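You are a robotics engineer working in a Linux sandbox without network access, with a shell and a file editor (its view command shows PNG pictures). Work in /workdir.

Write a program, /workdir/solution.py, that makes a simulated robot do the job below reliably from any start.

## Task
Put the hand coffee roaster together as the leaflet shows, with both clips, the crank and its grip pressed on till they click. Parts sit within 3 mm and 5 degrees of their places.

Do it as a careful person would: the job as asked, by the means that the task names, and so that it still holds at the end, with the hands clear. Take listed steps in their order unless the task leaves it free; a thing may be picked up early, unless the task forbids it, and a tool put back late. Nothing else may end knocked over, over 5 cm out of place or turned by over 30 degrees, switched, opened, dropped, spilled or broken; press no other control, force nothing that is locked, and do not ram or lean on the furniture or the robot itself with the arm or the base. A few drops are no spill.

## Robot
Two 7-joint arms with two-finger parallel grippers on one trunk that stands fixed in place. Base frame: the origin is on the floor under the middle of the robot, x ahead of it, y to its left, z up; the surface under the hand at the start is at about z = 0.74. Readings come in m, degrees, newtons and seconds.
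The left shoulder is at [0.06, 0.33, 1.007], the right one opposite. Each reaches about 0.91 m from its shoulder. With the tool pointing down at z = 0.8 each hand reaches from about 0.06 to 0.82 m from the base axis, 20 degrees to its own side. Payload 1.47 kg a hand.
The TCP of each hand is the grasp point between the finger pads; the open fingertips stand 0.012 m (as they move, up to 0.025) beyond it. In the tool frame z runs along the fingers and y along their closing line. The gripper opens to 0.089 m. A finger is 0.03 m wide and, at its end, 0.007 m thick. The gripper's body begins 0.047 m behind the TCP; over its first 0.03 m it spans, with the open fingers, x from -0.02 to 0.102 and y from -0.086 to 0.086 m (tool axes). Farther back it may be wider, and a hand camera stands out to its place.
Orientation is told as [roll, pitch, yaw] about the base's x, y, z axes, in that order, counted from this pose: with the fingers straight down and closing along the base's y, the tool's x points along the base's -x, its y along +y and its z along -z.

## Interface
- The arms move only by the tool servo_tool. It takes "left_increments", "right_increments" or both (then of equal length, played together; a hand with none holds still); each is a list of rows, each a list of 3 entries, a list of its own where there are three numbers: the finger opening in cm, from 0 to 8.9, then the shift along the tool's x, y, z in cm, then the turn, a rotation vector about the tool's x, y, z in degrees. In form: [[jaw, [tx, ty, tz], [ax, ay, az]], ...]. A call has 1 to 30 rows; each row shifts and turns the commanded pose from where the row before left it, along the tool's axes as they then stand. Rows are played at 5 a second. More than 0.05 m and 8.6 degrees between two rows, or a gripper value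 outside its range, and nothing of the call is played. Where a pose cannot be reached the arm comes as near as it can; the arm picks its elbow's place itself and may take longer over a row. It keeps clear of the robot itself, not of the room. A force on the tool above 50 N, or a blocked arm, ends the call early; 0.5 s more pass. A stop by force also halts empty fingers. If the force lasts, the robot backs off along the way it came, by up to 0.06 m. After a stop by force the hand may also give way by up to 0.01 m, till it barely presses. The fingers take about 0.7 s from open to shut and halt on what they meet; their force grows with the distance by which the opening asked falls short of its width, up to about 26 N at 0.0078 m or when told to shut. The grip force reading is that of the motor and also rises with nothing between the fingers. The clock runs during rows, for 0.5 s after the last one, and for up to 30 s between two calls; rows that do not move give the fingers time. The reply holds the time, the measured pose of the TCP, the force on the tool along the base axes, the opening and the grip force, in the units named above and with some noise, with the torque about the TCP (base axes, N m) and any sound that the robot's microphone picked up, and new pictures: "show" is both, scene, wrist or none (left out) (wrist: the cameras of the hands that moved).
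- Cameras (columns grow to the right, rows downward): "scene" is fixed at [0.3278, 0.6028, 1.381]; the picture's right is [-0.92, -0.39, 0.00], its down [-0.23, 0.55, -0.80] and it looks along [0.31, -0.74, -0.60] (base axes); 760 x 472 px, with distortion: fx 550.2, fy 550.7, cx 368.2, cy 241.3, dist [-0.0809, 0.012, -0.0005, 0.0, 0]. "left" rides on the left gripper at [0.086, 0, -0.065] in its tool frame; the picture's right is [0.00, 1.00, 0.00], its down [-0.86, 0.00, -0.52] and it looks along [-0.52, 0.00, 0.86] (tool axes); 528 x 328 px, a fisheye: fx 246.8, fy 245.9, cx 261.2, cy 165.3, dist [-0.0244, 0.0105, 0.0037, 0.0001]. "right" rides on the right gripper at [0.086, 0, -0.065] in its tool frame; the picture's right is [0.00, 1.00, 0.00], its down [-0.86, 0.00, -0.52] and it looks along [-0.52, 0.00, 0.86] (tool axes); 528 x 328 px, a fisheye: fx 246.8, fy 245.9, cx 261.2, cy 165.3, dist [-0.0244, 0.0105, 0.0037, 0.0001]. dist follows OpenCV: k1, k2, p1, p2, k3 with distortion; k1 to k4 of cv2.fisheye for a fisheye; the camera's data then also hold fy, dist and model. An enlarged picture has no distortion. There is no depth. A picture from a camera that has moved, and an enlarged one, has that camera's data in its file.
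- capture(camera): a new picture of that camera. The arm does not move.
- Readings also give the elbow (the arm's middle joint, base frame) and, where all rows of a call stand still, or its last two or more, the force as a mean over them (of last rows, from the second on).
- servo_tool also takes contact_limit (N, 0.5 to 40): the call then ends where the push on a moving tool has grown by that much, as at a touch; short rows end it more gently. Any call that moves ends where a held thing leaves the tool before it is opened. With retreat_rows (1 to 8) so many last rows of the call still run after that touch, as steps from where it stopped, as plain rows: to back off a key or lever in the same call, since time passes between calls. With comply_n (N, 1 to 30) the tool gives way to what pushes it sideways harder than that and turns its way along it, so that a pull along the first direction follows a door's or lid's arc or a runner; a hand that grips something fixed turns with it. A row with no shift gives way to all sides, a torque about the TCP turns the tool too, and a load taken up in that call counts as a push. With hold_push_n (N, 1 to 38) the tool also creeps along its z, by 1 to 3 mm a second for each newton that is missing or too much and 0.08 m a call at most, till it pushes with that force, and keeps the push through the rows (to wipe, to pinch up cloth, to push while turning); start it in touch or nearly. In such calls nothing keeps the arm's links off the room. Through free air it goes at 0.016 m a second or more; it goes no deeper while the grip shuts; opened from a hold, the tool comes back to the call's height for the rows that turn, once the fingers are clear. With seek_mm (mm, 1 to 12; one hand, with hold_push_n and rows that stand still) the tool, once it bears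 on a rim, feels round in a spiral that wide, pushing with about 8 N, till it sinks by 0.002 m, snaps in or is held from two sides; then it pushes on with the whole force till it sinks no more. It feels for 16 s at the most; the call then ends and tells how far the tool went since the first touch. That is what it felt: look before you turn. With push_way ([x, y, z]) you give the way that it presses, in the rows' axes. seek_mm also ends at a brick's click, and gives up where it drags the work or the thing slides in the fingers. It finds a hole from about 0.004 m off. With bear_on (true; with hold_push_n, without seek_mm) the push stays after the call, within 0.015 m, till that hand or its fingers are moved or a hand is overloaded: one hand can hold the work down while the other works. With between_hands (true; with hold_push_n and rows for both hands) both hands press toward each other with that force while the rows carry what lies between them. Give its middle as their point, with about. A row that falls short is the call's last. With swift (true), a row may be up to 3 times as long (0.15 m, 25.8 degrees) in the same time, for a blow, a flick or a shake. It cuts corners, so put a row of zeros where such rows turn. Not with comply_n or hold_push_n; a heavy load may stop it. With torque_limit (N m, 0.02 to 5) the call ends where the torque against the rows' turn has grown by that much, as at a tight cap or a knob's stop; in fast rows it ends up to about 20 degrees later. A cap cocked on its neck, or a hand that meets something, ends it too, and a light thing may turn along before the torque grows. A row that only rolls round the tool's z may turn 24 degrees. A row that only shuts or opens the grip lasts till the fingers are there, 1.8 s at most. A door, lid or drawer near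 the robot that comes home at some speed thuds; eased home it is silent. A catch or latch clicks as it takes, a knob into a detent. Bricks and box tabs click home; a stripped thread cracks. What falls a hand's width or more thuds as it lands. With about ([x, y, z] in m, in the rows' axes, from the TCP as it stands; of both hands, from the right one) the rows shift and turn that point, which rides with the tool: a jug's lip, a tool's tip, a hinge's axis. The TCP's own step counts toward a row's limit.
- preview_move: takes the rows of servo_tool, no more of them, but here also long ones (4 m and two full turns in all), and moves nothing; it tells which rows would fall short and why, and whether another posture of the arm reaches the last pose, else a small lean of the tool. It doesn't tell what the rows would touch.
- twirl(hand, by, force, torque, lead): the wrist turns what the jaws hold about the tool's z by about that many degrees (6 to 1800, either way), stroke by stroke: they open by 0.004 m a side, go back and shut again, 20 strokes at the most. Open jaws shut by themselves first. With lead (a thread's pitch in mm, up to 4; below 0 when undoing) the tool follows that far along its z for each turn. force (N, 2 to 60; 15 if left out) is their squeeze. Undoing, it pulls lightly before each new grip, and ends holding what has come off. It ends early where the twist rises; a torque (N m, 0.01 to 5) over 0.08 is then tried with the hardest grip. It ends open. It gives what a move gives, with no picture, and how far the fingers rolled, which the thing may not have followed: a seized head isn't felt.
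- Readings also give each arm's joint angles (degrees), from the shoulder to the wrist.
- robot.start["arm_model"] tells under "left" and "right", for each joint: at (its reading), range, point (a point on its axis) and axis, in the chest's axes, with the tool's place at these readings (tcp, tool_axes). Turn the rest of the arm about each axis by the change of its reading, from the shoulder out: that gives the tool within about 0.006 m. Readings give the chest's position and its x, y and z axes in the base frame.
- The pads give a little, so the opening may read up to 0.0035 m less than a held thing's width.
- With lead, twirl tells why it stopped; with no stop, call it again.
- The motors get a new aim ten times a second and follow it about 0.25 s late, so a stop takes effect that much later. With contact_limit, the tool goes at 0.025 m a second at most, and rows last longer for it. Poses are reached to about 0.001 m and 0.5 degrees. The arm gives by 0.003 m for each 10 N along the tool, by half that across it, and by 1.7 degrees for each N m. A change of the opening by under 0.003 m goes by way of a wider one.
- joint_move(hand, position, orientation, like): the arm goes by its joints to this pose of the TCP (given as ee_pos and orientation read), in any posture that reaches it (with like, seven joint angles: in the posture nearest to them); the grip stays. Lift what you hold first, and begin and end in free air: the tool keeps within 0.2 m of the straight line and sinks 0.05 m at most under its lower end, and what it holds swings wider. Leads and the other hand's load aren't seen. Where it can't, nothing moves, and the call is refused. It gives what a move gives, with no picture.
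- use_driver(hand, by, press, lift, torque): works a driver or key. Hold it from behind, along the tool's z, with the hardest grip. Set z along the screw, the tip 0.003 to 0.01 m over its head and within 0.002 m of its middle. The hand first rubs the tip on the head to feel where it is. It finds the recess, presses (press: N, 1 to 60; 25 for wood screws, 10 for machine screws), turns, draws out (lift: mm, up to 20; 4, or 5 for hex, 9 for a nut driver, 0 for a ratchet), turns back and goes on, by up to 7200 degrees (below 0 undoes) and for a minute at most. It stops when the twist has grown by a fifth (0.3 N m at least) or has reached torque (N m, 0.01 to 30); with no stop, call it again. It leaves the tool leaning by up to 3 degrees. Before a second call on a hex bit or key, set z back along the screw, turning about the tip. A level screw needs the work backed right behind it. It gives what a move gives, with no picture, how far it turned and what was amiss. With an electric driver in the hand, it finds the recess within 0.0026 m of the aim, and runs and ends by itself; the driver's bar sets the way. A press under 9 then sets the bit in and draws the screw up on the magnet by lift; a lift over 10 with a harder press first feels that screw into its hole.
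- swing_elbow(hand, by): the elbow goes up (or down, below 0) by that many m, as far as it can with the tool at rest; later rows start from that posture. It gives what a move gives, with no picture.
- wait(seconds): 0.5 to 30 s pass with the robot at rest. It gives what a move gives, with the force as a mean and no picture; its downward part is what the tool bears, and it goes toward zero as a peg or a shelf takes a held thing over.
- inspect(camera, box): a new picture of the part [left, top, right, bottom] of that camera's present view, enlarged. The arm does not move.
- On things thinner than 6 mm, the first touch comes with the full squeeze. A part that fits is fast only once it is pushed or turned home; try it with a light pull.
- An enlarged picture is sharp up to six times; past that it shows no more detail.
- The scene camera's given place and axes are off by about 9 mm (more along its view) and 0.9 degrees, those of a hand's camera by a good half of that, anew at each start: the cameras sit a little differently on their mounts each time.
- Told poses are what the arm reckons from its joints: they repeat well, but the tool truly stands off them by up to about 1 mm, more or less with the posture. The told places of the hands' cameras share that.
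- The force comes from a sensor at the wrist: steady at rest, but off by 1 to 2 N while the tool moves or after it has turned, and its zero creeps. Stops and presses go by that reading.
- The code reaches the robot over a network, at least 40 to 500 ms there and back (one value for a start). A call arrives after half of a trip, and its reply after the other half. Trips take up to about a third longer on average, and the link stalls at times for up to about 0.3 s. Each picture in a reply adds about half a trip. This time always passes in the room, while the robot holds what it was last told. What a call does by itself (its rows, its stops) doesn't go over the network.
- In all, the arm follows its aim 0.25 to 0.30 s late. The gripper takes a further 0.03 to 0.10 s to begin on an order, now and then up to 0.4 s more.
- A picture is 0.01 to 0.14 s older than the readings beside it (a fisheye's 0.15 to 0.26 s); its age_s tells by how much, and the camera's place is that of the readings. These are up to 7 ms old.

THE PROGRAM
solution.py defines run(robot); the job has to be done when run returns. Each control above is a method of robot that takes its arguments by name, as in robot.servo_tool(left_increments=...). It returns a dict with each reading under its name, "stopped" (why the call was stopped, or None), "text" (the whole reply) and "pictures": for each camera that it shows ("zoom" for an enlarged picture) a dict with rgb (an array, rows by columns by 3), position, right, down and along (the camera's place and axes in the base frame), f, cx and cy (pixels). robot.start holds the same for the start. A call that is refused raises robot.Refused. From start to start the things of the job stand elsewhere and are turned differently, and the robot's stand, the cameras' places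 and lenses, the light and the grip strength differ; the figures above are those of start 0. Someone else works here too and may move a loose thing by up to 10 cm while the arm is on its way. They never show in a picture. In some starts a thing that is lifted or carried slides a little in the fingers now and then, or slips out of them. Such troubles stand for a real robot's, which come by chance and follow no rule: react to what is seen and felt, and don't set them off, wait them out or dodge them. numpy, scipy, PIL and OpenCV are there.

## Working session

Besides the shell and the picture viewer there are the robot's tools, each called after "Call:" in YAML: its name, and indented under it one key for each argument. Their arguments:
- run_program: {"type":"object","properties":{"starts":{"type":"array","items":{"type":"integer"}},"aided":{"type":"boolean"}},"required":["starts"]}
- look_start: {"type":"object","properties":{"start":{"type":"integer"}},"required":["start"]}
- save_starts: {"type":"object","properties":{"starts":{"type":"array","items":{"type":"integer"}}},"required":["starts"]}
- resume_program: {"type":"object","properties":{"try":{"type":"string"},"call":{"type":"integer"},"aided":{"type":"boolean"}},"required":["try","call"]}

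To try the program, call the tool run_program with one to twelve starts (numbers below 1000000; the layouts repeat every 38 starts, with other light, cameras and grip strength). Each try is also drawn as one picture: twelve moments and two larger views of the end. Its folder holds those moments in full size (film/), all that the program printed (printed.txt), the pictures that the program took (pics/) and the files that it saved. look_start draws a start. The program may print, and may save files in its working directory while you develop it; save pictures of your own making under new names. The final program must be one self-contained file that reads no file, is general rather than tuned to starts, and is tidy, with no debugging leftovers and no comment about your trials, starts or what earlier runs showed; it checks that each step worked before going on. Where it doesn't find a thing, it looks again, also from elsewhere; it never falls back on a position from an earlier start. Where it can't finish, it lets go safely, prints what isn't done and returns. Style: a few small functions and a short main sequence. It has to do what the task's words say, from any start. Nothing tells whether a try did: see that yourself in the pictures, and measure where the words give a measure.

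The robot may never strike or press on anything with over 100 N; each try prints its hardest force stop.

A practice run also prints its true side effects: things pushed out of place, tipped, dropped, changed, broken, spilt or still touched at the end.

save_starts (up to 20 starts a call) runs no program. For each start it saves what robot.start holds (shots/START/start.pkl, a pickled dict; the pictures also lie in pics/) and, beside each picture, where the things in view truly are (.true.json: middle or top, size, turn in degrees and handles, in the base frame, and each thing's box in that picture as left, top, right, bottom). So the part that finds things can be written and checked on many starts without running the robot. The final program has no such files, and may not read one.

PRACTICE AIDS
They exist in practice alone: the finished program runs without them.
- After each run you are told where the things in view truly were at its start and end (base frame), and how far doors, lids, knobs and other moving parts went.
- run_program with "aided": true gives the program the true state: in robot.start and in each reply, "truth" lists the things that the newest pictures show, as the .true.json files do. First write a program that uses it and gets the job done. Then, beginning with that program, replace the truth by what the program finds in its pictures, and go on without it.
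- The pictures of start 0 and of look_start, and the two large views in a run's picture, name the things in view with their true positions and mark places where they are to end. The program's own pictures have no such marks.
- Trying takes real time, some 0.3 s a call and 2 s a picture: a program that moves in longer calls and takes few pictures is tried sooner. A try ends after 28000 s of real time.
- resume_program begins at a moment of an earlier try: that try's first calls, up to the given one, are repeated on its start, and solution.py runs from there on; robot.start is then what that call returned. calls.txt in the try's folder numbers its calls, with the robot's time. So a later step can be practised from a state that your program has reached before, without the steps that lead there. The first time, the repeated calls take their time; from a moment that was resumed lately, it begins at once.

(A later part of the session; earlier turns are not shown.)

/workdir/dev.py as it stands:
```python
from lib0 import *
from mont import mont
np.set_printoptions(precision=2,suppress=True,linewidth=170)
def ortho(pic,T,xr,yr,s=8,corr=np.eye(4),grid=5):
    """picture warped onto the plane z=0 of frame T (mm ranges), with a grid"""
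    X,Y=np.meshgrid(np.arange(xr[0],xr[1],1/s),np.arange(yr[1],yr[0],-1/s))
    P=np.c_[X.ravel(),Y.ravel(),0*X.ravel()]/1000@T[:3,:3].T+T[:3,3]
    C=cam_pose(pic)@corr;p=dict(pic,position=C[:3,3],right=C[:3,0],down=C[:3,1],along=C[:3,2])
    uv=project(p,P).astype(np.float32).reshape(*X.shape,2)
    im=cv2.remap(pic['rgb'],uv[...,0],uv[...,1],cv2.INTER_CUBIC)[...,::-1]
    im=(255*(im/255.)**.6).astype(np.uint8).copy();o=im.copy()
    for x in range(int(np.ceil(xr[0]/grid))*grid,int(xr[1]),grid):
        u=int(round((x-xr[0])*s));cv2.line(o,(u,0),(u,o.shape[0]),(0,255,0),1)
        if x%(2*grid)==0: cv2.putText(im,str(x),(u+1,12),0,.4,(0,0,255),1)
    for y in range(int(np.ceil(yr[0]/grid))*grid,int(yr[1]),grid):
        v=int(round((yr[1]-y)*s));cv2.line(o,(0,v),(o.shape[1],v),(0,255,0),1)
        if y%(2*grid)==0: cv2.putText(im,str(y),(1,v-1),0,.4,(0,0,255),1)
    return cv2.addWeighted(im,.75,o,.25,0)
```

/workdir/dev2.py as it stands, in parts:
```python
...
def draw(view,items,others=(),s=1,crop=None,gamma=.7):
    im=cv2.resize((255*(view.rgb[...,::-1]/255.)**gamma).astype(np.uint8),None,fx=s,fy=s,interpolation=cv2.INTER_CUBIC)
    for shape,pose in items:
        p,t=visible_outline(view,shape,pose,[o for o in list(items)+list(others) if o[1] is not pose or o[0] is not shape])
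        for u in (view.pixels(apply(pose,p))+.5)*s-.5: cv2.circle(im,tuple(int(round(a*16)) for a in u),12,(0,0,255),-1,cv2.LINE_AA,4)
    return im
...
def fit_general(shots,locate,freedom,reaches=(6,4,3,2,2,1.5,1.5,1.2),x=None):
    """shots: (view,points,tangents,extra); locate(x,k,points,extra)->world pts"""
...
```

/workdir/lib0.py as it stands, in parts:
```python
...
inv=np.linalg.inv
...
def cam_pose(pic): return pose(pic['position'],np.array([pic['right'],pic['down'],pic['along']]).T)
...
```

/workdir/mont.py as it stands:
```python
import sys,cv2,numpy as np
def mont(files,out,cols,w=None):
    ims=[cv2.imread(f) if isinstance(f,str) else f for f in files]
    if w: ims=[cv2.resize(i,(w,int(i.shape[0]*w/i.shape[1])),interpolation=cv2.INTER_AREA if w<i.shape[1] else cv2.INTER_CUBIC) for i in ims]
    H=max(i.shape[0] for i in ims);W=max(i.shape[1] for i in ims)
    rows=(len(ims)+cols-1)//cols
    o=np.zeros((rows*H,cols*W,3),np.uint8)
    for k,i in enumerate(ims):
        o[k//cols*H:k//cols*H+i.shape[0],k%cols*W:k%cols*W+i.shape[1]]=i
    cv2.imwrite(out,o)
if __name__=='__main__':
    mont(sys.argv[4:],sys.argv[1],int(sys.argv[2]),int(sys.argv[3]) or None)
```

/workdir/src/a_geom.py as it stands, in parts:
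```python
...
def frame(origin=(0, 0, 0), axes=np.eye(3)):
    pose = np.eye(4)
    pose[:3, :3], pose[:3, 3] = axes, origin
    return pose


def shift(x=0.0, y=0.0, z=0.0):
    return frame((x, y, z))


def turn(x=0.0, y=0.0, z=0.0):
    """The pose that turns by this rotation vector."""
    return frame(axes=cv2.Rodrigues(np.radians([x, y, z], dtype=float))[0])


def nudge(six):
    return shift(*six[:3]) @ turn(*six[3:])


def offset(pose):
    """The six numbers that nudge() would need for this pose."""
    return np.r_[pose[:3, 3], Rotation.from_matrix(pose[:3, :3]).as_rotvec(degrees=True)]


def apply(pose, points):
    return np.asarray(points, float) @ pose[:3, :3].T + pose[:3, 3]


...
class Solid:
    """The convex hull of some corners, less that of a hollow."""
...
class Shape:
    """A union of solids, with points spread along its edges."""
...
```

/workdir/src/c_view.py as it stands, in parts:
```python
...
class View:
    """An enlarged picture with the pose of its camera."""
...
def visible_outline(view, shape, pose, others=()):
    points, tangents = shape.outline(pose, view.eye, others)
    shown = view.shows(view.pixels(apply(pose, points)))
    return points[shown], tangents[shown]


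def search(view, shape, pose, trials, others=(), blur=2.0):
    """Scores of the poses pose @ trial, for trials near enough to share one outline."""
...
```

Call:
run_program:
  starts: [0,1,3,10]
  aided: true

```text
start 0: the program ran to its end; ended at 40 s after 36 calls; force stops 0; side effects: none; picture: runs/007_start0/film.png
truly, at the start (base frame, m): iron roaster base middle [0.61, -0.096, 0.754], turned 91.0 degrees; chaff pan middle [0.746, -0.062, 0.751], turned -22.0 degrees; brass burner cup middle [0.472, -0.098, 0.754], turned -12.0 degrees; felt wick pad middle [0.528, 0.187, 0.748], turned 85.0 degrees; black flame ring middle [0.551, 0.097, 0.747], turned 18.0 degrees; snuffer lid middle [0.869, 0.187, 0.751], turned 18.0 degrees; copper wind shield middle [0.648, 0.056, 0.772], turned -59.0 degrees; red drum stand middle [0.713, 0.095, 0.802], turned -59.0 degrees; brass bearing block middle [0.569, -0.345, 0.748], turned -121.0 degrees; copper wind shield middle [0.68, 0.075, 0.772], turned -59.0 degrees; red drum stand middle [0.746, 0.114, 0.802], turned -59.0 degrees; brass bearing block middle [0.472, 0.027, 0.748], turned 167.0 degrees; pierced steel drum middle [0.775, -0.262, 0.773], turned 164.0 degrees; black keeper clip middle [0.516, -0.23, 0.749], turned -34.0 degrees; black keeper clip middle [0.681, -0.359, 0.749], turned 55.0 degrees; roaster crank middle [0.387, -0.085, 0.753], turned 52.0 degrees
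truly, at the end (base frame, m): iron roaster base middle [0.61, -0.096, 0.754], turned 91.0 degrees; chaff pan middle [0.746, -0.062, 0.751], turned -22.0 degrees; brass burner cup middle [0.472, -0.098, 0.754], turned -12.0 degrees; felt wick pad middle [0.528, 0.187, 0.748], turned 85.0 degrees; black flame ring middle [0.551, 0.097, 0.747], turned 18.0 degrees; snuffer lid middle [0.869, 0.187, 0.751], turned 18.0 degrees; copper wind shield middle [0.648, 0.056, 0.772], turned -59.0 degrees; red drum stand middle [0.713, 0.095, 0.802], turned -59.0 degrees; brass bearing block middle [0.569, -0.345, 0.748], turned -121.0 degrees; copper wind shield middle [0.68, 0.075, 0.772], turned -59.0 degrees; red drum stand middle [0.746, 0.114, 0.802], turned -59.0 degrees; brass bearing block middle [0.472, 0.027, 0.748], turned 167.0 degrees; pierced steel drum middle [0.775, -0.262, 0.773], turned 164.0 degrees; black keeper clip middle [0.516, -0.23, 0.749], turned -34.0 degrees; black keeper clip middle [0.681, -0.359, 0.749], turned 55.0 degrees; roaster crank middle [0.387, -0.085, 0.753], turned 52.0 degrees
2.6 [ -12.  -36.   -1.  135.   -1.   81. -173.] [ 3. -0. -2.  0. -1.  0.  1.] [ 0.1 -0.6 -0.4]
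4.4 [   4.    8.    0.   93.   -0.   78. -166.] [-0.  0. -0. -0.  0.  0. -0.] [-0.4  0.3 -0.4]
6.6 [  25.   19.    0.   78.   -0.   82. -145.] [ 0.  0. -0.  0.  0. -0. -0.] [-0.8  0.9  1.2]
9.4 [   7.  -31.    0.  132.    0.   79. -163.] [ 2.  0. -2. -0. -1.  0.  1.] [ 0.2 -0.4 -0.3]
10.9 [  37.  -15.    0.  119.    0.   76. -133.] [-0.  0.  0. -0. -0.  0. -0.] [ 0.1 -0.2  0.1]
13.5 [  38.   55.    0.   42.   -0.   83. -132.] [-1.  0.  2. -0. -2.  0.  1.] [-0.1 -0.2 -0.1]
22.1 [-21. -45.   0. 140.   0.  84. -41.] [ 1. -0. -1.  0. -1.  0.  0.] [-0.6  0.   0. ]
24.6 [   4.    8.   -0.   93.   -0.   78. -166.] [-5. -0.  5. -0. -1.  0.  1.] [ 0.2 -1.5 -1.1]
26.9 [  25.   19.   -0.   78.   -0.   82. -145.] [ 0.  0. -0. -0.  0.  0. -0.] [-0.1 -0.3 -0.1]
29.7 [   7.  -31.   -0.  132.   -0.   79. -163.] [ 2.  0. -2. -0. -1.  0.  1.] [-0.5  0.9  0.2]
32.0 [  37.  -15.   -0.  119.   -0.   76. -133.] [-1.  0.  1.  0.  0.  0. -0.] [-0.4 -0.5 -0.1]
34.6 [  23.   27.   -0.   89.   -0.   64. -147.] [ 1. -0. -1. -0.  1.  0. -0.] [ 0.5  0.4 -0.5]

start 1: the program ran to its end; ended at 60 s after 49 calls; force stops 0; side effects: none; picture: runs/007_start1/film.png
truly, at the start (base frame, m): iron roaster base middle [0.529, -0.045, 0.754], turned 0.0 degrees; chaff pan middle [0.759, 0.05, 0.751], turned 167.0 degrees; brass burner cup middle [0.407, 0.068, 0.754], turned 133.0 degrees; felt wick pad middle [0.517, 0.082, 0.748], turned -169.0 degrees; black flame ring middle [0.677, -0.043, 0.747], turned -107.0 degrees; snuffer lid middle [0.547, 0.152, 0.751], turned 155.0 degrees; copper wind shield middle [0.67, 0.186, 0.772], turned -98.0 degrees; red drum stand middle [0.745, 0.176, 0.802], turned -98.0 degrees; brass bearing block middle [0.588, -0.28, 0.748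], turned -121.0 degrees; copper wind shield middle [0.707, 0.181, 0.772], turned -98.0 degrees; red drum stand middle [0.783, 0.17, 0.802], turned -98.0 degrees; brass bearing block middle [0.544, -0.208, 0.748], turned 144.0 degrees; pierced steel drum middle [0.764, -0.23, 0.773], turned 165.0 degrees; black keeper clip middle [0.375, -0.263, 0.749], turned -117.0 degrees; black keeper clip middle [0.644, -0.167, 0.749], turned -72.0 degrees; roaster crank middle [0.43, -0.186, 0.753], turned 43.0 degrees
truly, at the end (base frame, m): iron roaster base middle [0.469, -0.046, 0.754], turned -80.0 degrees; chaff pan middle [0.759, 0.05, 0.751], turned 167.0 degrees; brass burner cup middle [0.407, 0.068, 0.754], turned 133.0 degrees; felt wick pad middle [0.517, 0.082, 0.748], turned -169.0 degrees; black flame ring middle [0.677, -0.043, 0.747], turned -107.0 degrees; snuffer lid middle [0.547, 0.152, 0.751], turned 155.0 degrees; copper wind shield middle [0.67, 0.186, 0.772], turned -98.0 degrees; red drum stand middle [0.745, 0.176, 0.802], turned -98.0 degrees; brass bearing block middle [0.588, -0.28, 0.748], turned -121.0 degrees; copper wind shield middle [0.707, 0.181, 0.772], turned -98.0 degrees; red drum stand middle [0.783, 0.17, 0.802], turned -98.0 degrees; brass bearing block middle [0.544, -0.208, 0.748], turned 144.0 degrees; pierced steel drum middle [0.764, -0.23, 0.773], turned 165.0 degrees; black keeper clip middle [0.375, -0.263, 0.749], turned -117.0 degrees; black keeper clip middle [0.644, -0.167, 0.749], turned -72.0 degrees; roaster crank middle [0.43, -0.186, 0.753], turned 43.0 degrees
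0.2]
12.0 [  39.   27.    0.   88.   -0.   65. -131.] [-2.  0.  3. -0. -1.  0.  1.] [0.2 0.  0.2]
20.6 [-21. -45.   0. 140.   0.  84. -41.] [ 1. -0. -1.  0. -0. -0.  0.] [-0.4  0.5  0.6]
22.5 [   4.    8.   -0.   93.   -0.   78. -166.] [-5.  0.  5.  0. -1. -0.  1.] [0.2 0.7 0.6]
24.0 [  25.   19.   -0.   78.   -0.   82. -145.] [ 0. -0. -0.  0.  0. -0. -0.] [0.2 0.8 0.5]
26.3 [   7.  -31.   -0.  132.   -0.   79. -163.] [ 2. -0. -1.  0. -1. -0.  1.] [ 0.6 -0.4  0.4]
28.6 [  37.  -15.   -0.  119.   -0.   76. -133.] [-1. -0.  0.  0.  0. -0. -0.] [-0.5 -0.7  0.4]
31.0 [  31.   17.   -0.  103.   -0.   60. -139.] [ 1. -0. -2.  0.  1. -0. -0.] [ 0.2 -0.3  0. ]
43.0 [  31.   19.   -0.  104.   -0.   57. -149.] [-3.  0.  4. -0. -1.  0.  1.] [ 0.9 -0.4 -0.2]
time_s: 46.3
left_ee_pos: [0.3001, 0.4202, 1.05]
left_orientation: [0.1, 0.1, 160.0]
left_ft_force: [0.1, 1.7, 0.0]
left_ft_torque: [-0.28, 0.04, 0.0]
left_finger_gap: 0.04
left_finger_force: 0.0
left_joint angles: [-19.8, -44.5, -0.6, 140.1, -0.3, 84.5, -40.2]
left_elbow: [-0.0979, 0.274, 1.2531]
right_ee_pos: [0.5291, -0.045, 0.7689]
right_orientation: [0.2, 0.3, 0.0]
right_ft_force: [0.1, -0.1, 0.5]
right_ft_torque: [0.01, 0.0, 0.01]
right_finger_gap: 0.0883
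right_finger_force: 0.2
right_joint angles: [29.0, 31.1, 2.3, 109.5, -1.4, 39.7, -147.9]
right_elbow: [0.23, -0.233, 1.2309]
right joints allow a turn about the tool's z of: [360.0, -60.0]
chest position: [0.0001, 0.0, 1.007]
chest axes: [[1.0, 0.0, -0.0001], [0.0, 1.0, 0.0], [0.0001, 0.0, 1.0]]
0.0827 [-3.3, -2.4, 4.8]
time_s: 50.2
left_ee_pos: [0.3003, 0.4201, 1.05]
left_orientation: [0.1, 0.0, 160.0]
left_ft_force: [0.0, 1.9, -0.1]
left_mean force: [-0.08, 1.82, -0.08]
left_ft_torque: [-0.3, 0.02, -0.01]
left_finger_gap: 0.04
left_finger_force: 0.1
left_joint angles: [-19.8, -44.5, -0.6, 140.1, -0.3, 84.5, -40.2]
left_elbow: [-0.0979, 0.274, 1.2531]
right_ee_pos: [0.529, -0.0461, 0.8291]
right_orientation: [0.0, -0.1, -0.4]
right_ft_force: [-0.1, 0.1, -12.1]
right_mean force: [0.03, -0.11, -12.13]
right_ft_torque: [-0.01, -0.02, 0.0]
right_finger_gap: 0.0827
right_finger_force: 27.9
right_joint angles: [28.4, 24.3, 3.0, 108.7, -1.8, 47.0, -147.2]
right_elbow: [0.2069, -0.2471, 1.252]
chest position: [0.0002, 0.0, 1.007]
chest axes: [[1.0, 0.0, -0.0002], [0.0, 1.0, 0.0], [0.0002, 0.0, 1.0]]
STOP stopped in row 3 (right hand): the force on the tool changed by as much as was asked; the commanded pose now lies on the row's line, as far along as the tool got

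start 3: the program ran to its end; ended at 38 s after 36 calls; force stops 0; side effects: none; picture: runs/007_start3/film.png
truly, at the start (base frame, m): iron roaster base middle [0.498, 0.005, 0.754], turned -177.0 degrees; chaff pan middle [0.66, 0.028, 0.751], turned -88.0 degrees; brass burner cup middle [0.374, 0.339, 0.754], turned -169.0 degrees; felt wick pad middle [0.354, 0.211, 0.748], turned -124.0 degrees; black flame ring middle [0.447, 0.146, 0.747], turned 125.0 degrees; snuffer lid middle [0.724, 0.15, 0.751], turned 171.0 degrees; copper wind shield middle [0.623, 0.287, 0.772], turned -98.0 degrees; red drum stand middle [0.698, 0.276, 0.802], turned -98.0 degrees; brass bearing block middle [0.457, -0.1, 0.748], turned 52.0 degrees; copper wind shield middle [0.661, 0.281, 0.772], turned -98.0 degrees; red drum stand middle [0.736, 0.27, 0.802], turned -98.0 degrees; brass bearing block middle [0.581, 0.09, 0.748], turned -73.0 degrees; pierced steel drum middle [0.711, -0.178, 0.773], turned -175.0 degrees; black keeper clip middle [0.561, -0.211, 0.749], turned -22.0 degrees; black keeper clip middle [0.465, -0.163, 0.749], turned -41.0 degrees; roaster crank middle [0.564, -0.08, 0.753], turned 169.0 degrees
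truly, at the end (base frame, m): iron roaster base middle [0.498, 0.005, 0.754], turned -177.0 degrees; chaff pan middle [0.66, 0.028, 0.751], turned -88.0 degrees; brass burner cup middle [0.374, 0.339, 0.754], turned -169.0 degrees; felt wick pad middle [0.354, 0.211, 0.748], turned -124.0 degrees; black flame ring middle [0.447, 0.146, 0.747], turned 125.0 degrees; snuffer lid middle [0.724, 0.15, 0.751], turned 171.0 degrees; copper wind shield middle [0.623, 0.287, 0.772], turned -98.0 degrees; red drum stand middle [0.698, 0.276, 0.802], turned -98.0 degrees; brass bearing block middle [0.457, -0.1, 0.748], turned 52.0 degrees; copper wind shield middle [0.661, 0.281, 0.772], turned -98.0 degrees; red drum stand middle [0.736, 0.27, 0.802], turned -98.0 degrees; brass bearing block middle [0.581, 0.09, 0.748], turned -73.0 degrees; pierced steel drum middle [0.711, -0.178, 0.773], turned -175.0 degrees; black keeper clip middle [0.561, -0.211, 0.749], turned -22.0 degrees; black keeper clip middle [0.465, -0.163, 0.749], turned -41.0 degrees; roaster crank middle [0.564, -0.08, 0.753], turned 169.0 degrees
2.6 [ -13.  -36.   -1.  135.   -0.   81. -173.] [ 3. -0. -2.  0. -1. -0.  2.] [-0.3  1.1  0.3]
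5.0 [   4.    8.    0.   93.   -0.   78. -166.] [ 0.  0. -0.  0.  0. -0.  0.] [-0.1  0.1  0.7]
6.5 [  25.   19.    0.   78.   -0.   82. -145.] [ 0.  0. -0. -0.  0. -0.  0.] [ 0.  -1.4  0.4]
8.7 [   7.  -31.    0.  132.   -0.   79. -163.] [ 2. -0. -2.  0. -1. -0.  1.] [-0.1  0.5 -0.1]
11.0 [  37.  -15.    0.  119.   -0.   76. -133.] [-1. -0.  1.  0.  0. -0. -0.] [-0.1  1.3  0.1]
12.8 [  37.   17.    0.  104.   -0.   60. -133.] [-1. -0.  1.  0. -0. -0.  0.] [0.3 0.9 0.2]
22.4 [-21. -45.  -0. 140.  -0.  84. -41.] [ 1. -0. -1.  0. -0. -0.  0.] [-0.4 -0.1 -0.1]
24.1 [   4.    8.   -0.   93.   -0.   78. -166.] [-4.  0.  5. -0. -1.  0.  1.] [-0.9  1.4  0.4]
25.5 [  25.   19.   -0.   78.   -0.   82. -145.] [ 1.  0. -1. -1. -0.  0.  0.] [-0.5  1.1 -0.6]
27.6 [   7.  -31.   -0.  132.   -0.   79. -163.] [ 2. -0. -1.  0. -1. -0.  1.] [-0.1  0.8  0.1]
30.0 [  37.  -15.   -0.  119.   -0.   76. -133.] [-1. -0.  0.  0.  0.  0.  0.] [ 0.3 -1.1 -0.3]
31.6 [  37.   18.   -0.  102.   -0.   60. -133.] [-1.  0.  2. -0. -1.  0.  0.] [-0.1 -1.1  0.1]

start 10: the program ran to its end; ended at 40 s after 36 calls; force stops 0; side effects: none; picture: runs/007_start10/film.png
truly, at the start (base frame, m): iron roaster base middle [0.561, -0.066, 0.754], turned -96.0 degrees; chaff pan middle [0.664, -0.037, 0.751], turned -91.0 degrees; brass burner cup middle [0.397, 0.053, 0.754], turned -112.0 degrees; felt wick pad middle [0.437, -0.107, 0.748], turned -173.0 degrees; black flame ring middle [0.447, -0.042, 0.747], turned -15.0 degrees; snuffer lid middle [0.837, 0.206, 0.751], turned -153.0 degrees; copper wind shield middle [0.555, 0.186, 0.772], turned -100.0 degrees; red drum stand middle [0.629, 0.173, 0.802], turned -100.0 degrees; brass bearing block middle [0.681,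 0.046, 0.748], turned 95.0 degrees; copper wind shield middle [0.592, 0.179, 0.772], turned -100.0 degrees; red drum stand middle [0.667, 0.166, 0.802], turned -100.0 degrees; brass bearing block middle [0.529, -0.217, 0.748], turned 177.0 degrees; pierced steel drum middle [0.73, -0.219, 0.773], turned 180.0 degrees; black keeper clip middle [0.641, -0.181, 0.749], turned -178.0 degrees; black keeper clip middle [0.446, -0.294, 0.749], turned 164.0 degrees; roaster crank middle [0.735, 0.042, 0.753], turned 124.0 degrees
truly, at the end (base frame, m): iron roaster base middle [0.561, -0.066, 0.754], turned -96.0 degrees; chaff pan middle [0.664, -0.037, 0.751], turned -91.0 degrees; brass burner cup middle [0.397, 0.053, 0.754], turned -112.0 degrees; felt wick pad middle [0.437, -0.107, 0.748], turned -173.0 degrees; black flame ring middle [0.447, -0.042, 0.747], turned -15.0 degrees; snuffer lid middle [0.837, 0.206, 0.751], turned -153.0 degrees; copper wind shield middle [0.555, 0.186, 0.772], turned -100.0 degrees; red drum stand middle [0.629, 0.173, 0.802], turned -100.0 degrees; brass bearing block middle [0.681, 0.046, 0.748], turned 95.0 degrees; copper wind shield middle [0.592, 0.179, 0.772], turned -100.0 degrees; red drum stand middle [0.667, 0.166, 0.802], turned -100.0 degrees; brass bearing block middle [0.529, -0.217, 0.748], turned 177.0 degrees; pierced steel drum middle [0.73, -0.219, 0.773], turned 180.0 degrees; black keeper clip middle [0.641, -0.181, 0.749], turned -178.0 degrees; black keeper clip middle [0.446, -0.294, 0.749], turned 164.0 degrees; roaster crank middle [0.735, 0.042, 0.753], turned 124.0 degrees
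2.6 [ -13.  -36.   -1.  135.   -0.   81. -173.] [ 3.  0. -2. -0. -1.  0.  1.] [-0.1 -0.6  0.2]
4.3 [   4.    8.    0.   93.   -0.   78. -166.] [-0.  0.  0. -0.  0.  0. -0.] [-0.3  0.   0.6]
5.8 [  25.   19.    0.   78.   -0.   82. -145.] [ 1.  0. -1. -0.  0.  0. -0.] [ 0.1 -0.3 -0.5]
8.0 [   7.  -31.    0.  132.    0.   79. -163.] [ 2. -0. -2.  0. -1. -0.  1.] [ 0.5 -0.   0. ]
10.4 [  37.  -15.    0.  119.   -0.   76. -133.] [-1. -0.  0.  0.  0. -0. -0.] [-0.7  1.1  0.7]
13.2 [  38.   36.    0.   74.   -0.   70. -132.] [-2. -0.  2.  0. -1. -0.  1.] [-0.1  0.7 -0.9]
22.9 [-21. -45.   0. 140.   0.  84. -41.] [ 1. -0. -1.  0. -0. -0.  0.] [-0.2  0.4  0. ]
24.6 [   4.    8.   -0.   93.    0.   78. -166.] [-4.  0.  5. -0. -1.  0.  1.] [0.1 0.9 0.4]
26.9 [  25.   19.   -0.   78.    0.   82. -145.] [ 0. -0. -0.  0.  0.  0. -0.] [-0.5 -1.6 -0.1]
29.8 [   7.  -31.   -0.  132.   -0.   79. -163.] [ 2.  0. -1. -0. -1.  0.  1.] [-0.4  0.2  0.1]
32.1 [  37.  -15.   -0.  119.    0.   76. -133.] [-1.  0.  1.  0.  0.  0. -0.] [-0.1 -0.8  0.2]
34.7 [  28.   21.   -0.   98.    0.   61. -142.] [ 2. -0. -3.  0.  1.  0. -1.] [ 0.4 -0.2 -0.2]
```

```bash
cd /workdir; ls -ld --time-style=full-iso runs/*
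```

```text
drwxr-xr-x 3 agent agent 4096 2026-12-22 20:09:49.627182501 +0000 runs/002_start1
drwxr-xr-x 4 agent agent 4096 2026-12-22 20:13:01.075173903 +0000 runs/003_start1
drwxr-xr-x 4 agent agent 4096 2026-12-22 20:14:23.339170208 +0000 runs/004_start1
drwxr-xr-x 4 agent agent 4096 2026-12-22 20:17:43.063161239 +0000 runs/005_start1
drwxr-xr-x 4 agent agent 4096 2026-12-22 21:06:11.639030618 +0000 runs/006_start1
drwxr-xr-x 4 agent agent 4096 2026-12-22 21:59:52.674885965 +0000 runs/007_start0
drwxr-xr-x 4 agent agent 4096 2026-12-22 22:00:56.838883083 +0000 runs/007_start1
drwxr-xr-x 4 agent agent 4096 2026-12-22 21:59:53.278885938 +0000 runs/007_start10
drwxr-xr-x 4 agent agent 4096 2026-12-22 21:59:45.722886277 +0000 runs/007_start3
```

```bash
cd /workdir
python3 - <<'E'
from lib0 import *
from mont import mont
ims=[];fi=[]
for s in (0,1,3,10):
    log=pickle.load(open(f'runs/007_start{s}/log.pkl','rb'))
    t=[l['pic']['rgb'][...,::-1] for l in log if l['name']=='tile']
    if s!=1: ims+=[t[i] for i in (6,7,3,2,4,5,1,0)]
    fi+=[l['pic']['rgb'][...,::-1] for l in log if l['name']=='fingers']
    print([l['pic']['f'] for l in log][:10])
mont(ims,'v/a.png',4,330);mont([(255*(f/255.)**.6).astype(np.uint8) for f in fi[:2]+fi[6:8]],'v/b.png',4,400)
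E
```

```text
[515.4, 515.4, 481.9, 481.9, 533.0, 533.0, 533.9, 426.5, 816.6, 515.4]
[515.4, 515.4, 481.9, 481.9, 533.0, 532.2, 535.1, 426.5, 816.6, 515.4]
[515.4, 515.4, 481.9, 481.9, 533.0, 533.0, 535.1, 426.5, 816.6, 515.4]
[515.4, 515.4, 481.9, 481.9, 535.1, 531.3, 535.1, 426.5, 816.6, 515.4]
```

View /workdir/v/a.png

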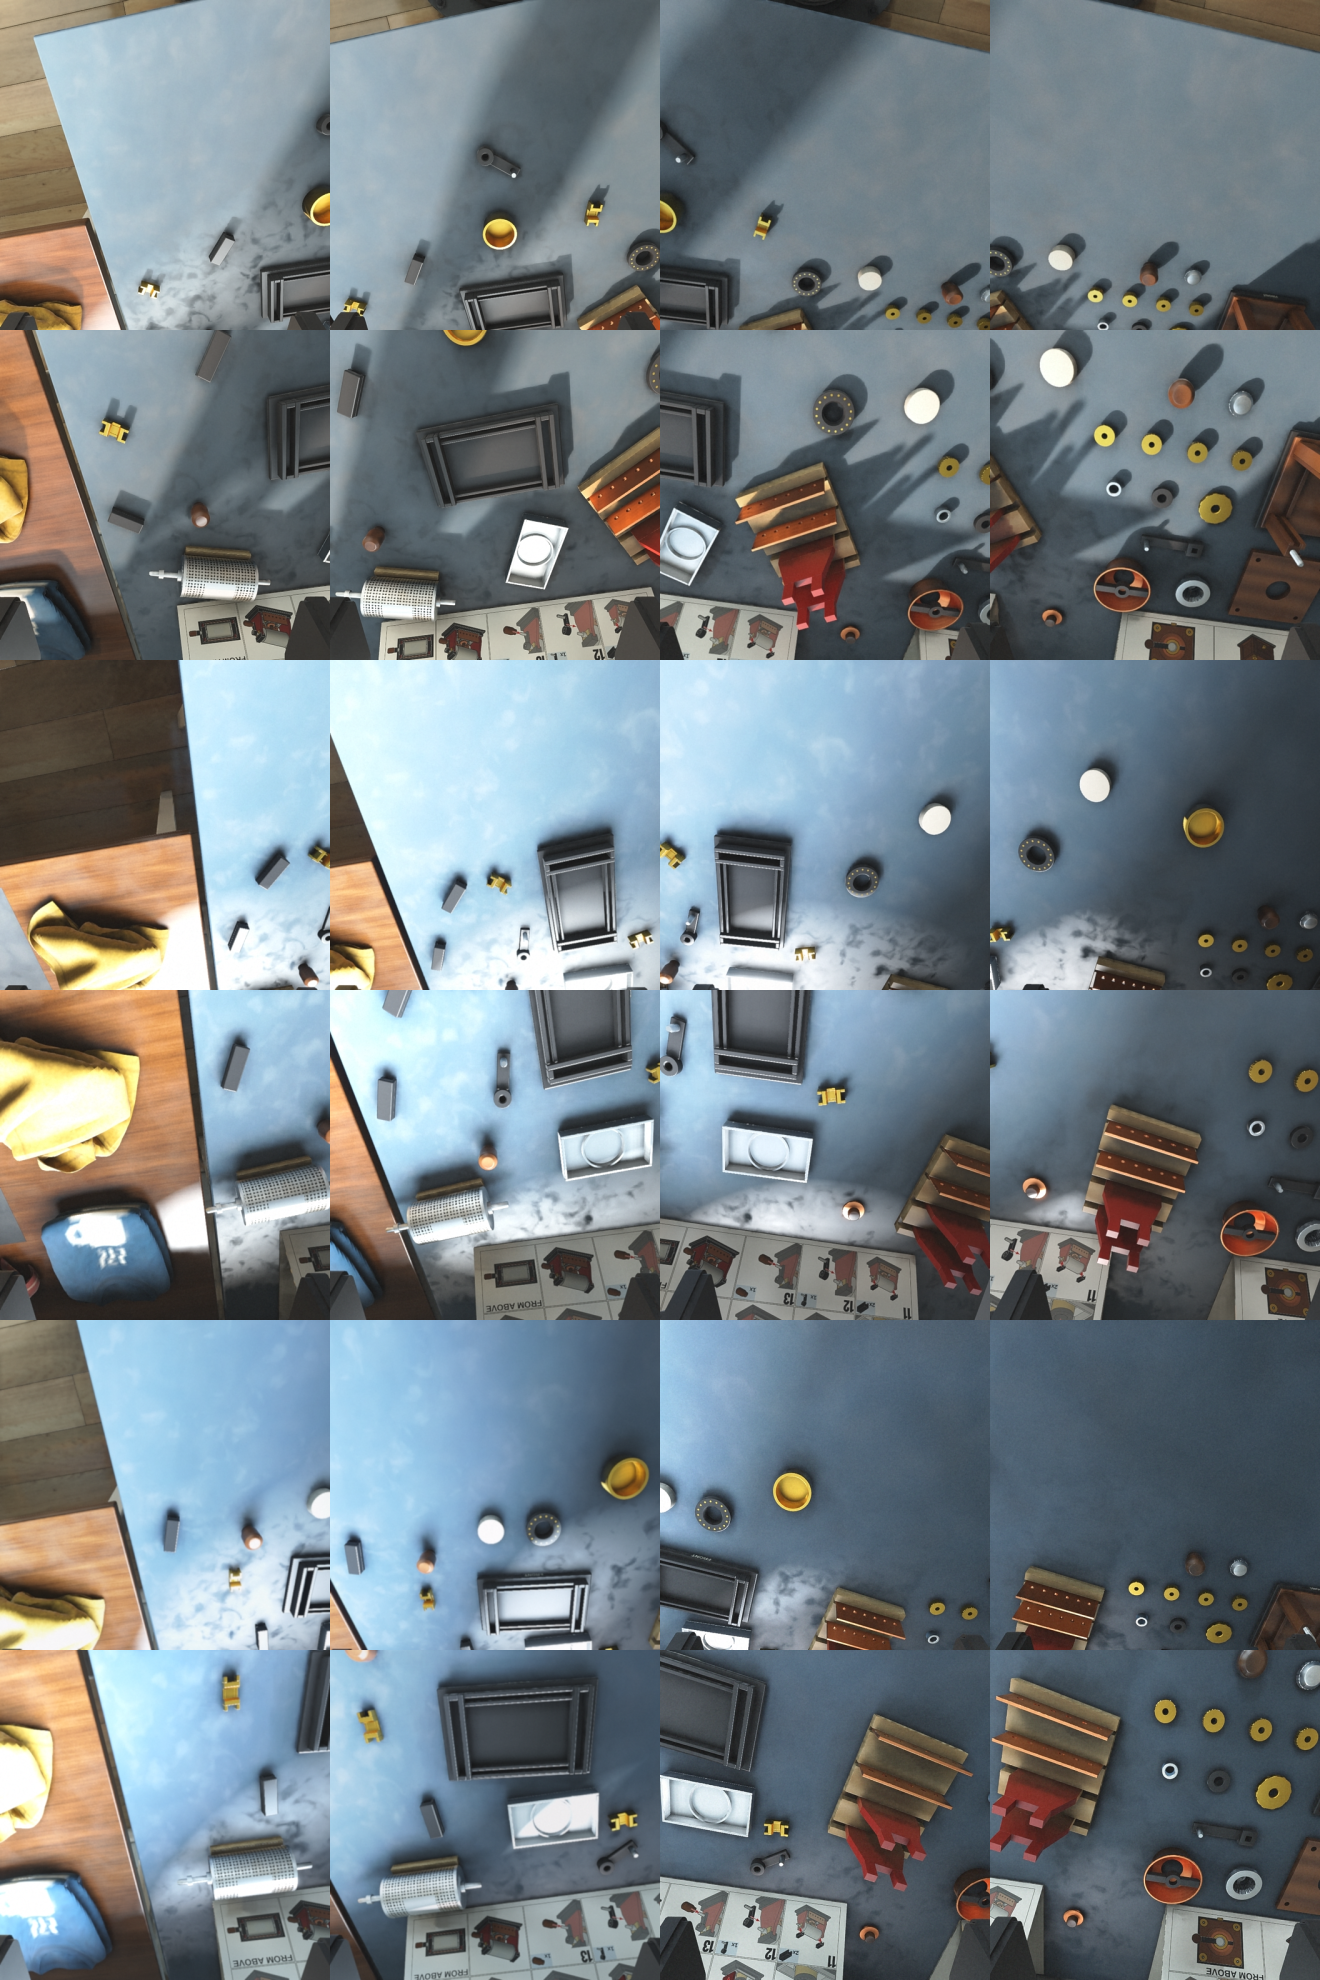

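View /workdir/v/b.png

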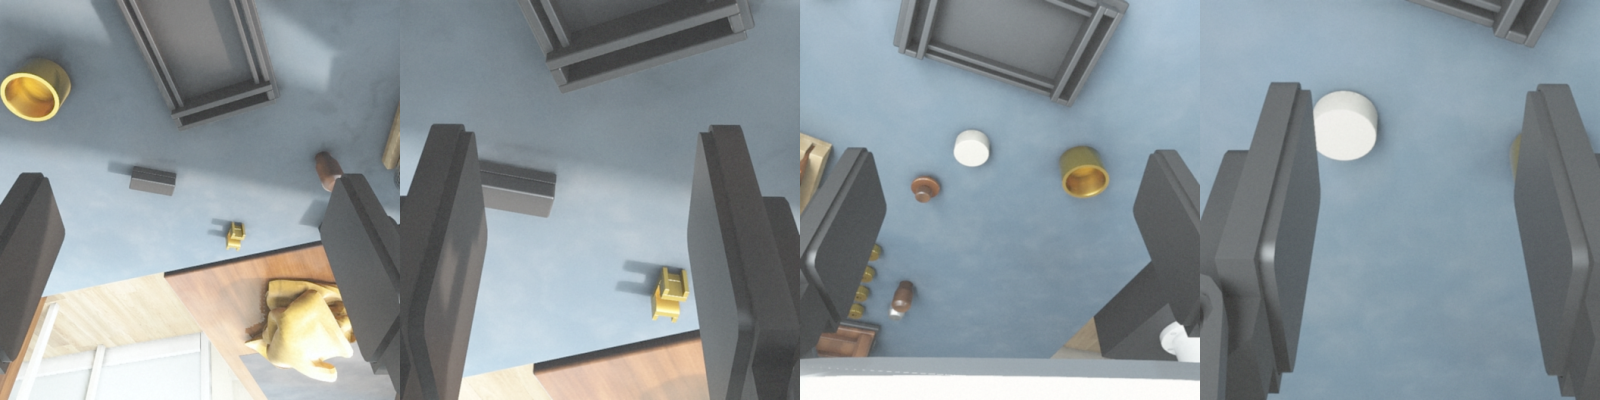

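```bash
cd /workdir
cat > t5.py <<'E'
from t1 import *
import dev
cal=pickle.load(open('cal1.pkl','rb'))
L=pickle.load(open('runs/007_start1/log.pkl','rb'))
ims=[]
for l in L:
  if l['name']=='fingers':
    gap=l['gap']*1000;tip=np.sqrt(55**2-(gap/2-8.9)**2)-30.04
    c=nudge(cal[l['side']][:6]);c[:3,3]/=1000
    Tl=dev.cam_pose(l['pic'])@inv(dev.MOUNT)
    for sg in (1,-1):
        T=Tl@shift(0,sg*gap/2000,tip/1000)@turn(x=90)
        if gap>50 and sg<0: continue
        ims.append(dev.ortho(l['pic'],T,(-20,20),(-45,5),8,c))
mont(ims,'v/a.png',6)
E
python3 t5.py; python3 mont.py v/b.png 2 0 runs/007_start1/pics/04[0-9]_zoom.png runs/007_start1/pics/05[0-9]_zoom.png 2>/dev/null || ls runs/007_start1/pics | tail -8
```

```text
(no output)
```

View /workdir/v/a.png

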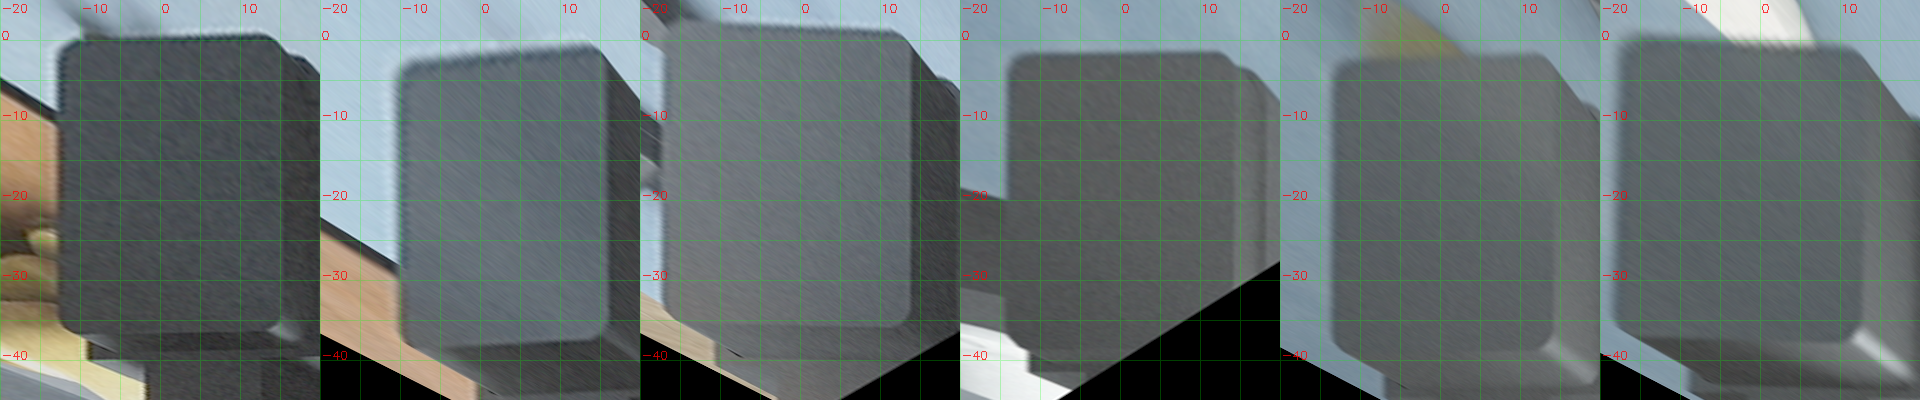

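```bash
cd /workdir; cat > t6.py <<'E'
from dev2 import *
from scipy.optimize import least_squares
MOUNT=frame((86,0,-65),Rotation.from_matrix(np.array([[0,1,0],[-.8563,0,-.5165],[-.5165,0,.8563]]).T).as_matrix())
def rounded(hw,z0,z1,r,ys):
    a=np.radians(np.linspace(0,90,6))
    return Solid([(sx*(hw-r+r*np.cos(t)),y,zc+sz*r*np.sin(t)) for sx in(1,-1) for sz,zc in((1,z1-r),(-1,z0+r)) for t in a for y in ys])
def finger(g): return Shape(rounded(g['pw'],g['p0'],g['p1'],3,(0,g['pt'])),rounded(g['fw'],g['f0'],0,4,(g['pt'],g['ft'])))
tip=lambda gap:np.sqrt(55**2-(gap/2-8.9)**2)-30.04
def fposes(gap): return [turn(z=a)@shift(0,gap/2,tip(gap)) for a in(0,180)]
def load():
    S=[]
    for s in (0,1,3,10):
        L=pickle.load(open(f'runs/007_start{s}/log.pkl','rb'))
        for side in('left','right'): S.append((s,side,[l for l in L if l['side']==side]))
    return S
def fview(l,c=np.zeros(6)):
    v=View(l['pic']);v.camera=MOUNT@nudge(c);v.eye=v.camera[:3,3];return v
if __name__=='__main__':
    g=dict(pw=14,p0=-37,p1=-1,pt=2,fw=15,f0=-38,ft=7);S=load();C=[]
    F=finger(g)
    for s,side,L in S:
        ls=[l for l in L if l['name']=='fingers']
        # coarse: shift of camera
        trials=np.array([shift(x,y,z) for x in np.arange(-12,12.1,.6) for y in np.arange(-12,12.1,.6) for z in np.arange(-9,9.1,1.5)])
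        tot=0
        for l in ls:
            v=fview(l)
            for P in fposes(l['gap']*1000): tot=tot+search(v,F,P,inv(P)@MOUNT@inv(trials)@inv(MOUNT)@P,blur=3.)
        c=offset(trials[tot.argmax()]);C.append(c);print(s,side,c,tot.max()/4)
    for it in range(3):
        F=finger(g);shots=[];own=[]
        for j,(s,side,L) in enumerate(S):
            for l in L:
                if l['name']=='fingers':
                    v=fview(l,C[j])
                    for P in fposes(l['gap']*1000):
                        p,t=visible_outline(v,F,P);shots.append((v,p,t,P));own.append(j)
        names=['pw','p0','p1','pt','fw','f0','ft']
        def locate(x,k,p,P):
            d=dict(zip(names,x));q=p.copy()
            pad=(p[:,1]<g['pt']-.01)|((p[:,1]<g['pt']+.01)&(np.abs(p[:,0])<g['pw']+.01)&(p[:,2]<g['p1']+.01)&(p[:,2]>g['p0']-.01))
            q[:,0]+=np.sign(p[:,0])*np.where(pad,d['pw'],d['fw'])
            q[:,1]+=np.interp(p[:,1],[0,g['pt'],g['ft']],[0,d['pt'],d['ft']])
            q[:,2]+=np.where(p[:,2]<-18,np.where(pad,d['p0'],d['f0']),np.where(pad,d['p1'],0))
            v=shots[k][0];j=own[k]
            return apply(v.camera@inv(v.camera@nudge(x[7+6*j:13+6*j]))@P,q)
        x,q,sd=fit_general(shots,locate,[.5,.5,.5,.5,0,.5,.5]+[3,3,3,.5,.5,.5]*8,(6,4,3,2,1.5,1.5) if it==0 else (2,1.5,1.5))
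        for i,n in enumerate(names): g[n]+=x[i]
        C=[offset(nudge(C[j])@nudge(x[7+6*j:13+6*j])) for j in range(8)]
        print({a:round(float(b),2) for a,b in g.items()},q.mean(),sd[7:13])
    for c,(s,side,L) in zip(C,S): print(s,side,c)
    pickle.dump((g,C),open('fing.pkl','wb'));F=finger(g)
    mont([draw(fview(l,C[j]),[(F,P) for P in fposes(l['gap']*1000)],gamma=.5) for j in (0,3) for l in S[j][2] if l['name']=='fingers'],'v/a.png',4,480)
E
time python3 t6.py
```

```text
0 left [ 2.4 -3.   4.5  0.   0.   0. ] 0.48546495073340923
0 right [1.2 4.2 0.  0.  0.  0. ] 0.48053604137800043
1 left [ 6.   2.4 -3.   0.   0.   0. ] 0.4775108370567747
1 right [-3.   3.6  0.   0.   0.   0. ] 0.5196268322710077
3 left [-8.4 -0.6  1.5  0.   0.   0. ] 0.5084564441283912
3 right [ 1.2 -0.6  1.5  0.   0.   0. ] 0.5179420795429637
10 left [-1.2  3.   0.   0.   0.   0. ] 0.638980088629511
10 right [-0.  -0.6  7.5  0.   0.   0. ] 0.40685482252229455
{'pw': 14.64, 'p0': -38.94, 'p1': -1.63, 'pt': 2.09, 'fw': 15.0, 'f0': -39.0, 'ft': 7.28} 0.6774378967939312 [0.22 0.54 0.26 0.31 0.11 0.1 ]
{'pw': 14.66, 'p0': -39.41, 'p1': -2.12, 'pt': 2.1, 'fw': 15.0, 'f0': -39.44, 'ft': 7.29} 0.699457258498964 [0.22 0.53 0.26 0.3  0.11 0.1 ]
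{'pw': 14.64, 'p0': -39.49, 'p1': -2.21, 'pt': 2.1, 'fw': 15.0, 'f0': -39.53, 'ft': 7.3} 0.7030761025208598 [0.22 0.53 0.26 0.3  0.11 0.1 ]
0 left [ 2.   -1.96  1.92  0.56  0.22 -0.24]
0 right [ 0.2   4.06 -2.21 -0.02  0.37 -0.02]
1 left [ 5.25  2.33 -4.5  -0.03  0.63  0.3 ]
1 right [-2.26  4.09 -1.63  0.05 -0.55 -0.28]
3 left [-9.45  0.34 -0.11  0.02  0.52 -0.24]
3 right [ 1.16 -0.29 -0.72  0.04 -0.04 -0.38]
10 left [-1.64  3.7  -2.17 -0.08  0.21 -0.49]
10 right [-0.59 -0.57  5.42 -0.16  0.2  -0.55]
real	1m13.932s
user	0m51.664s
sys	0m23.743s
```

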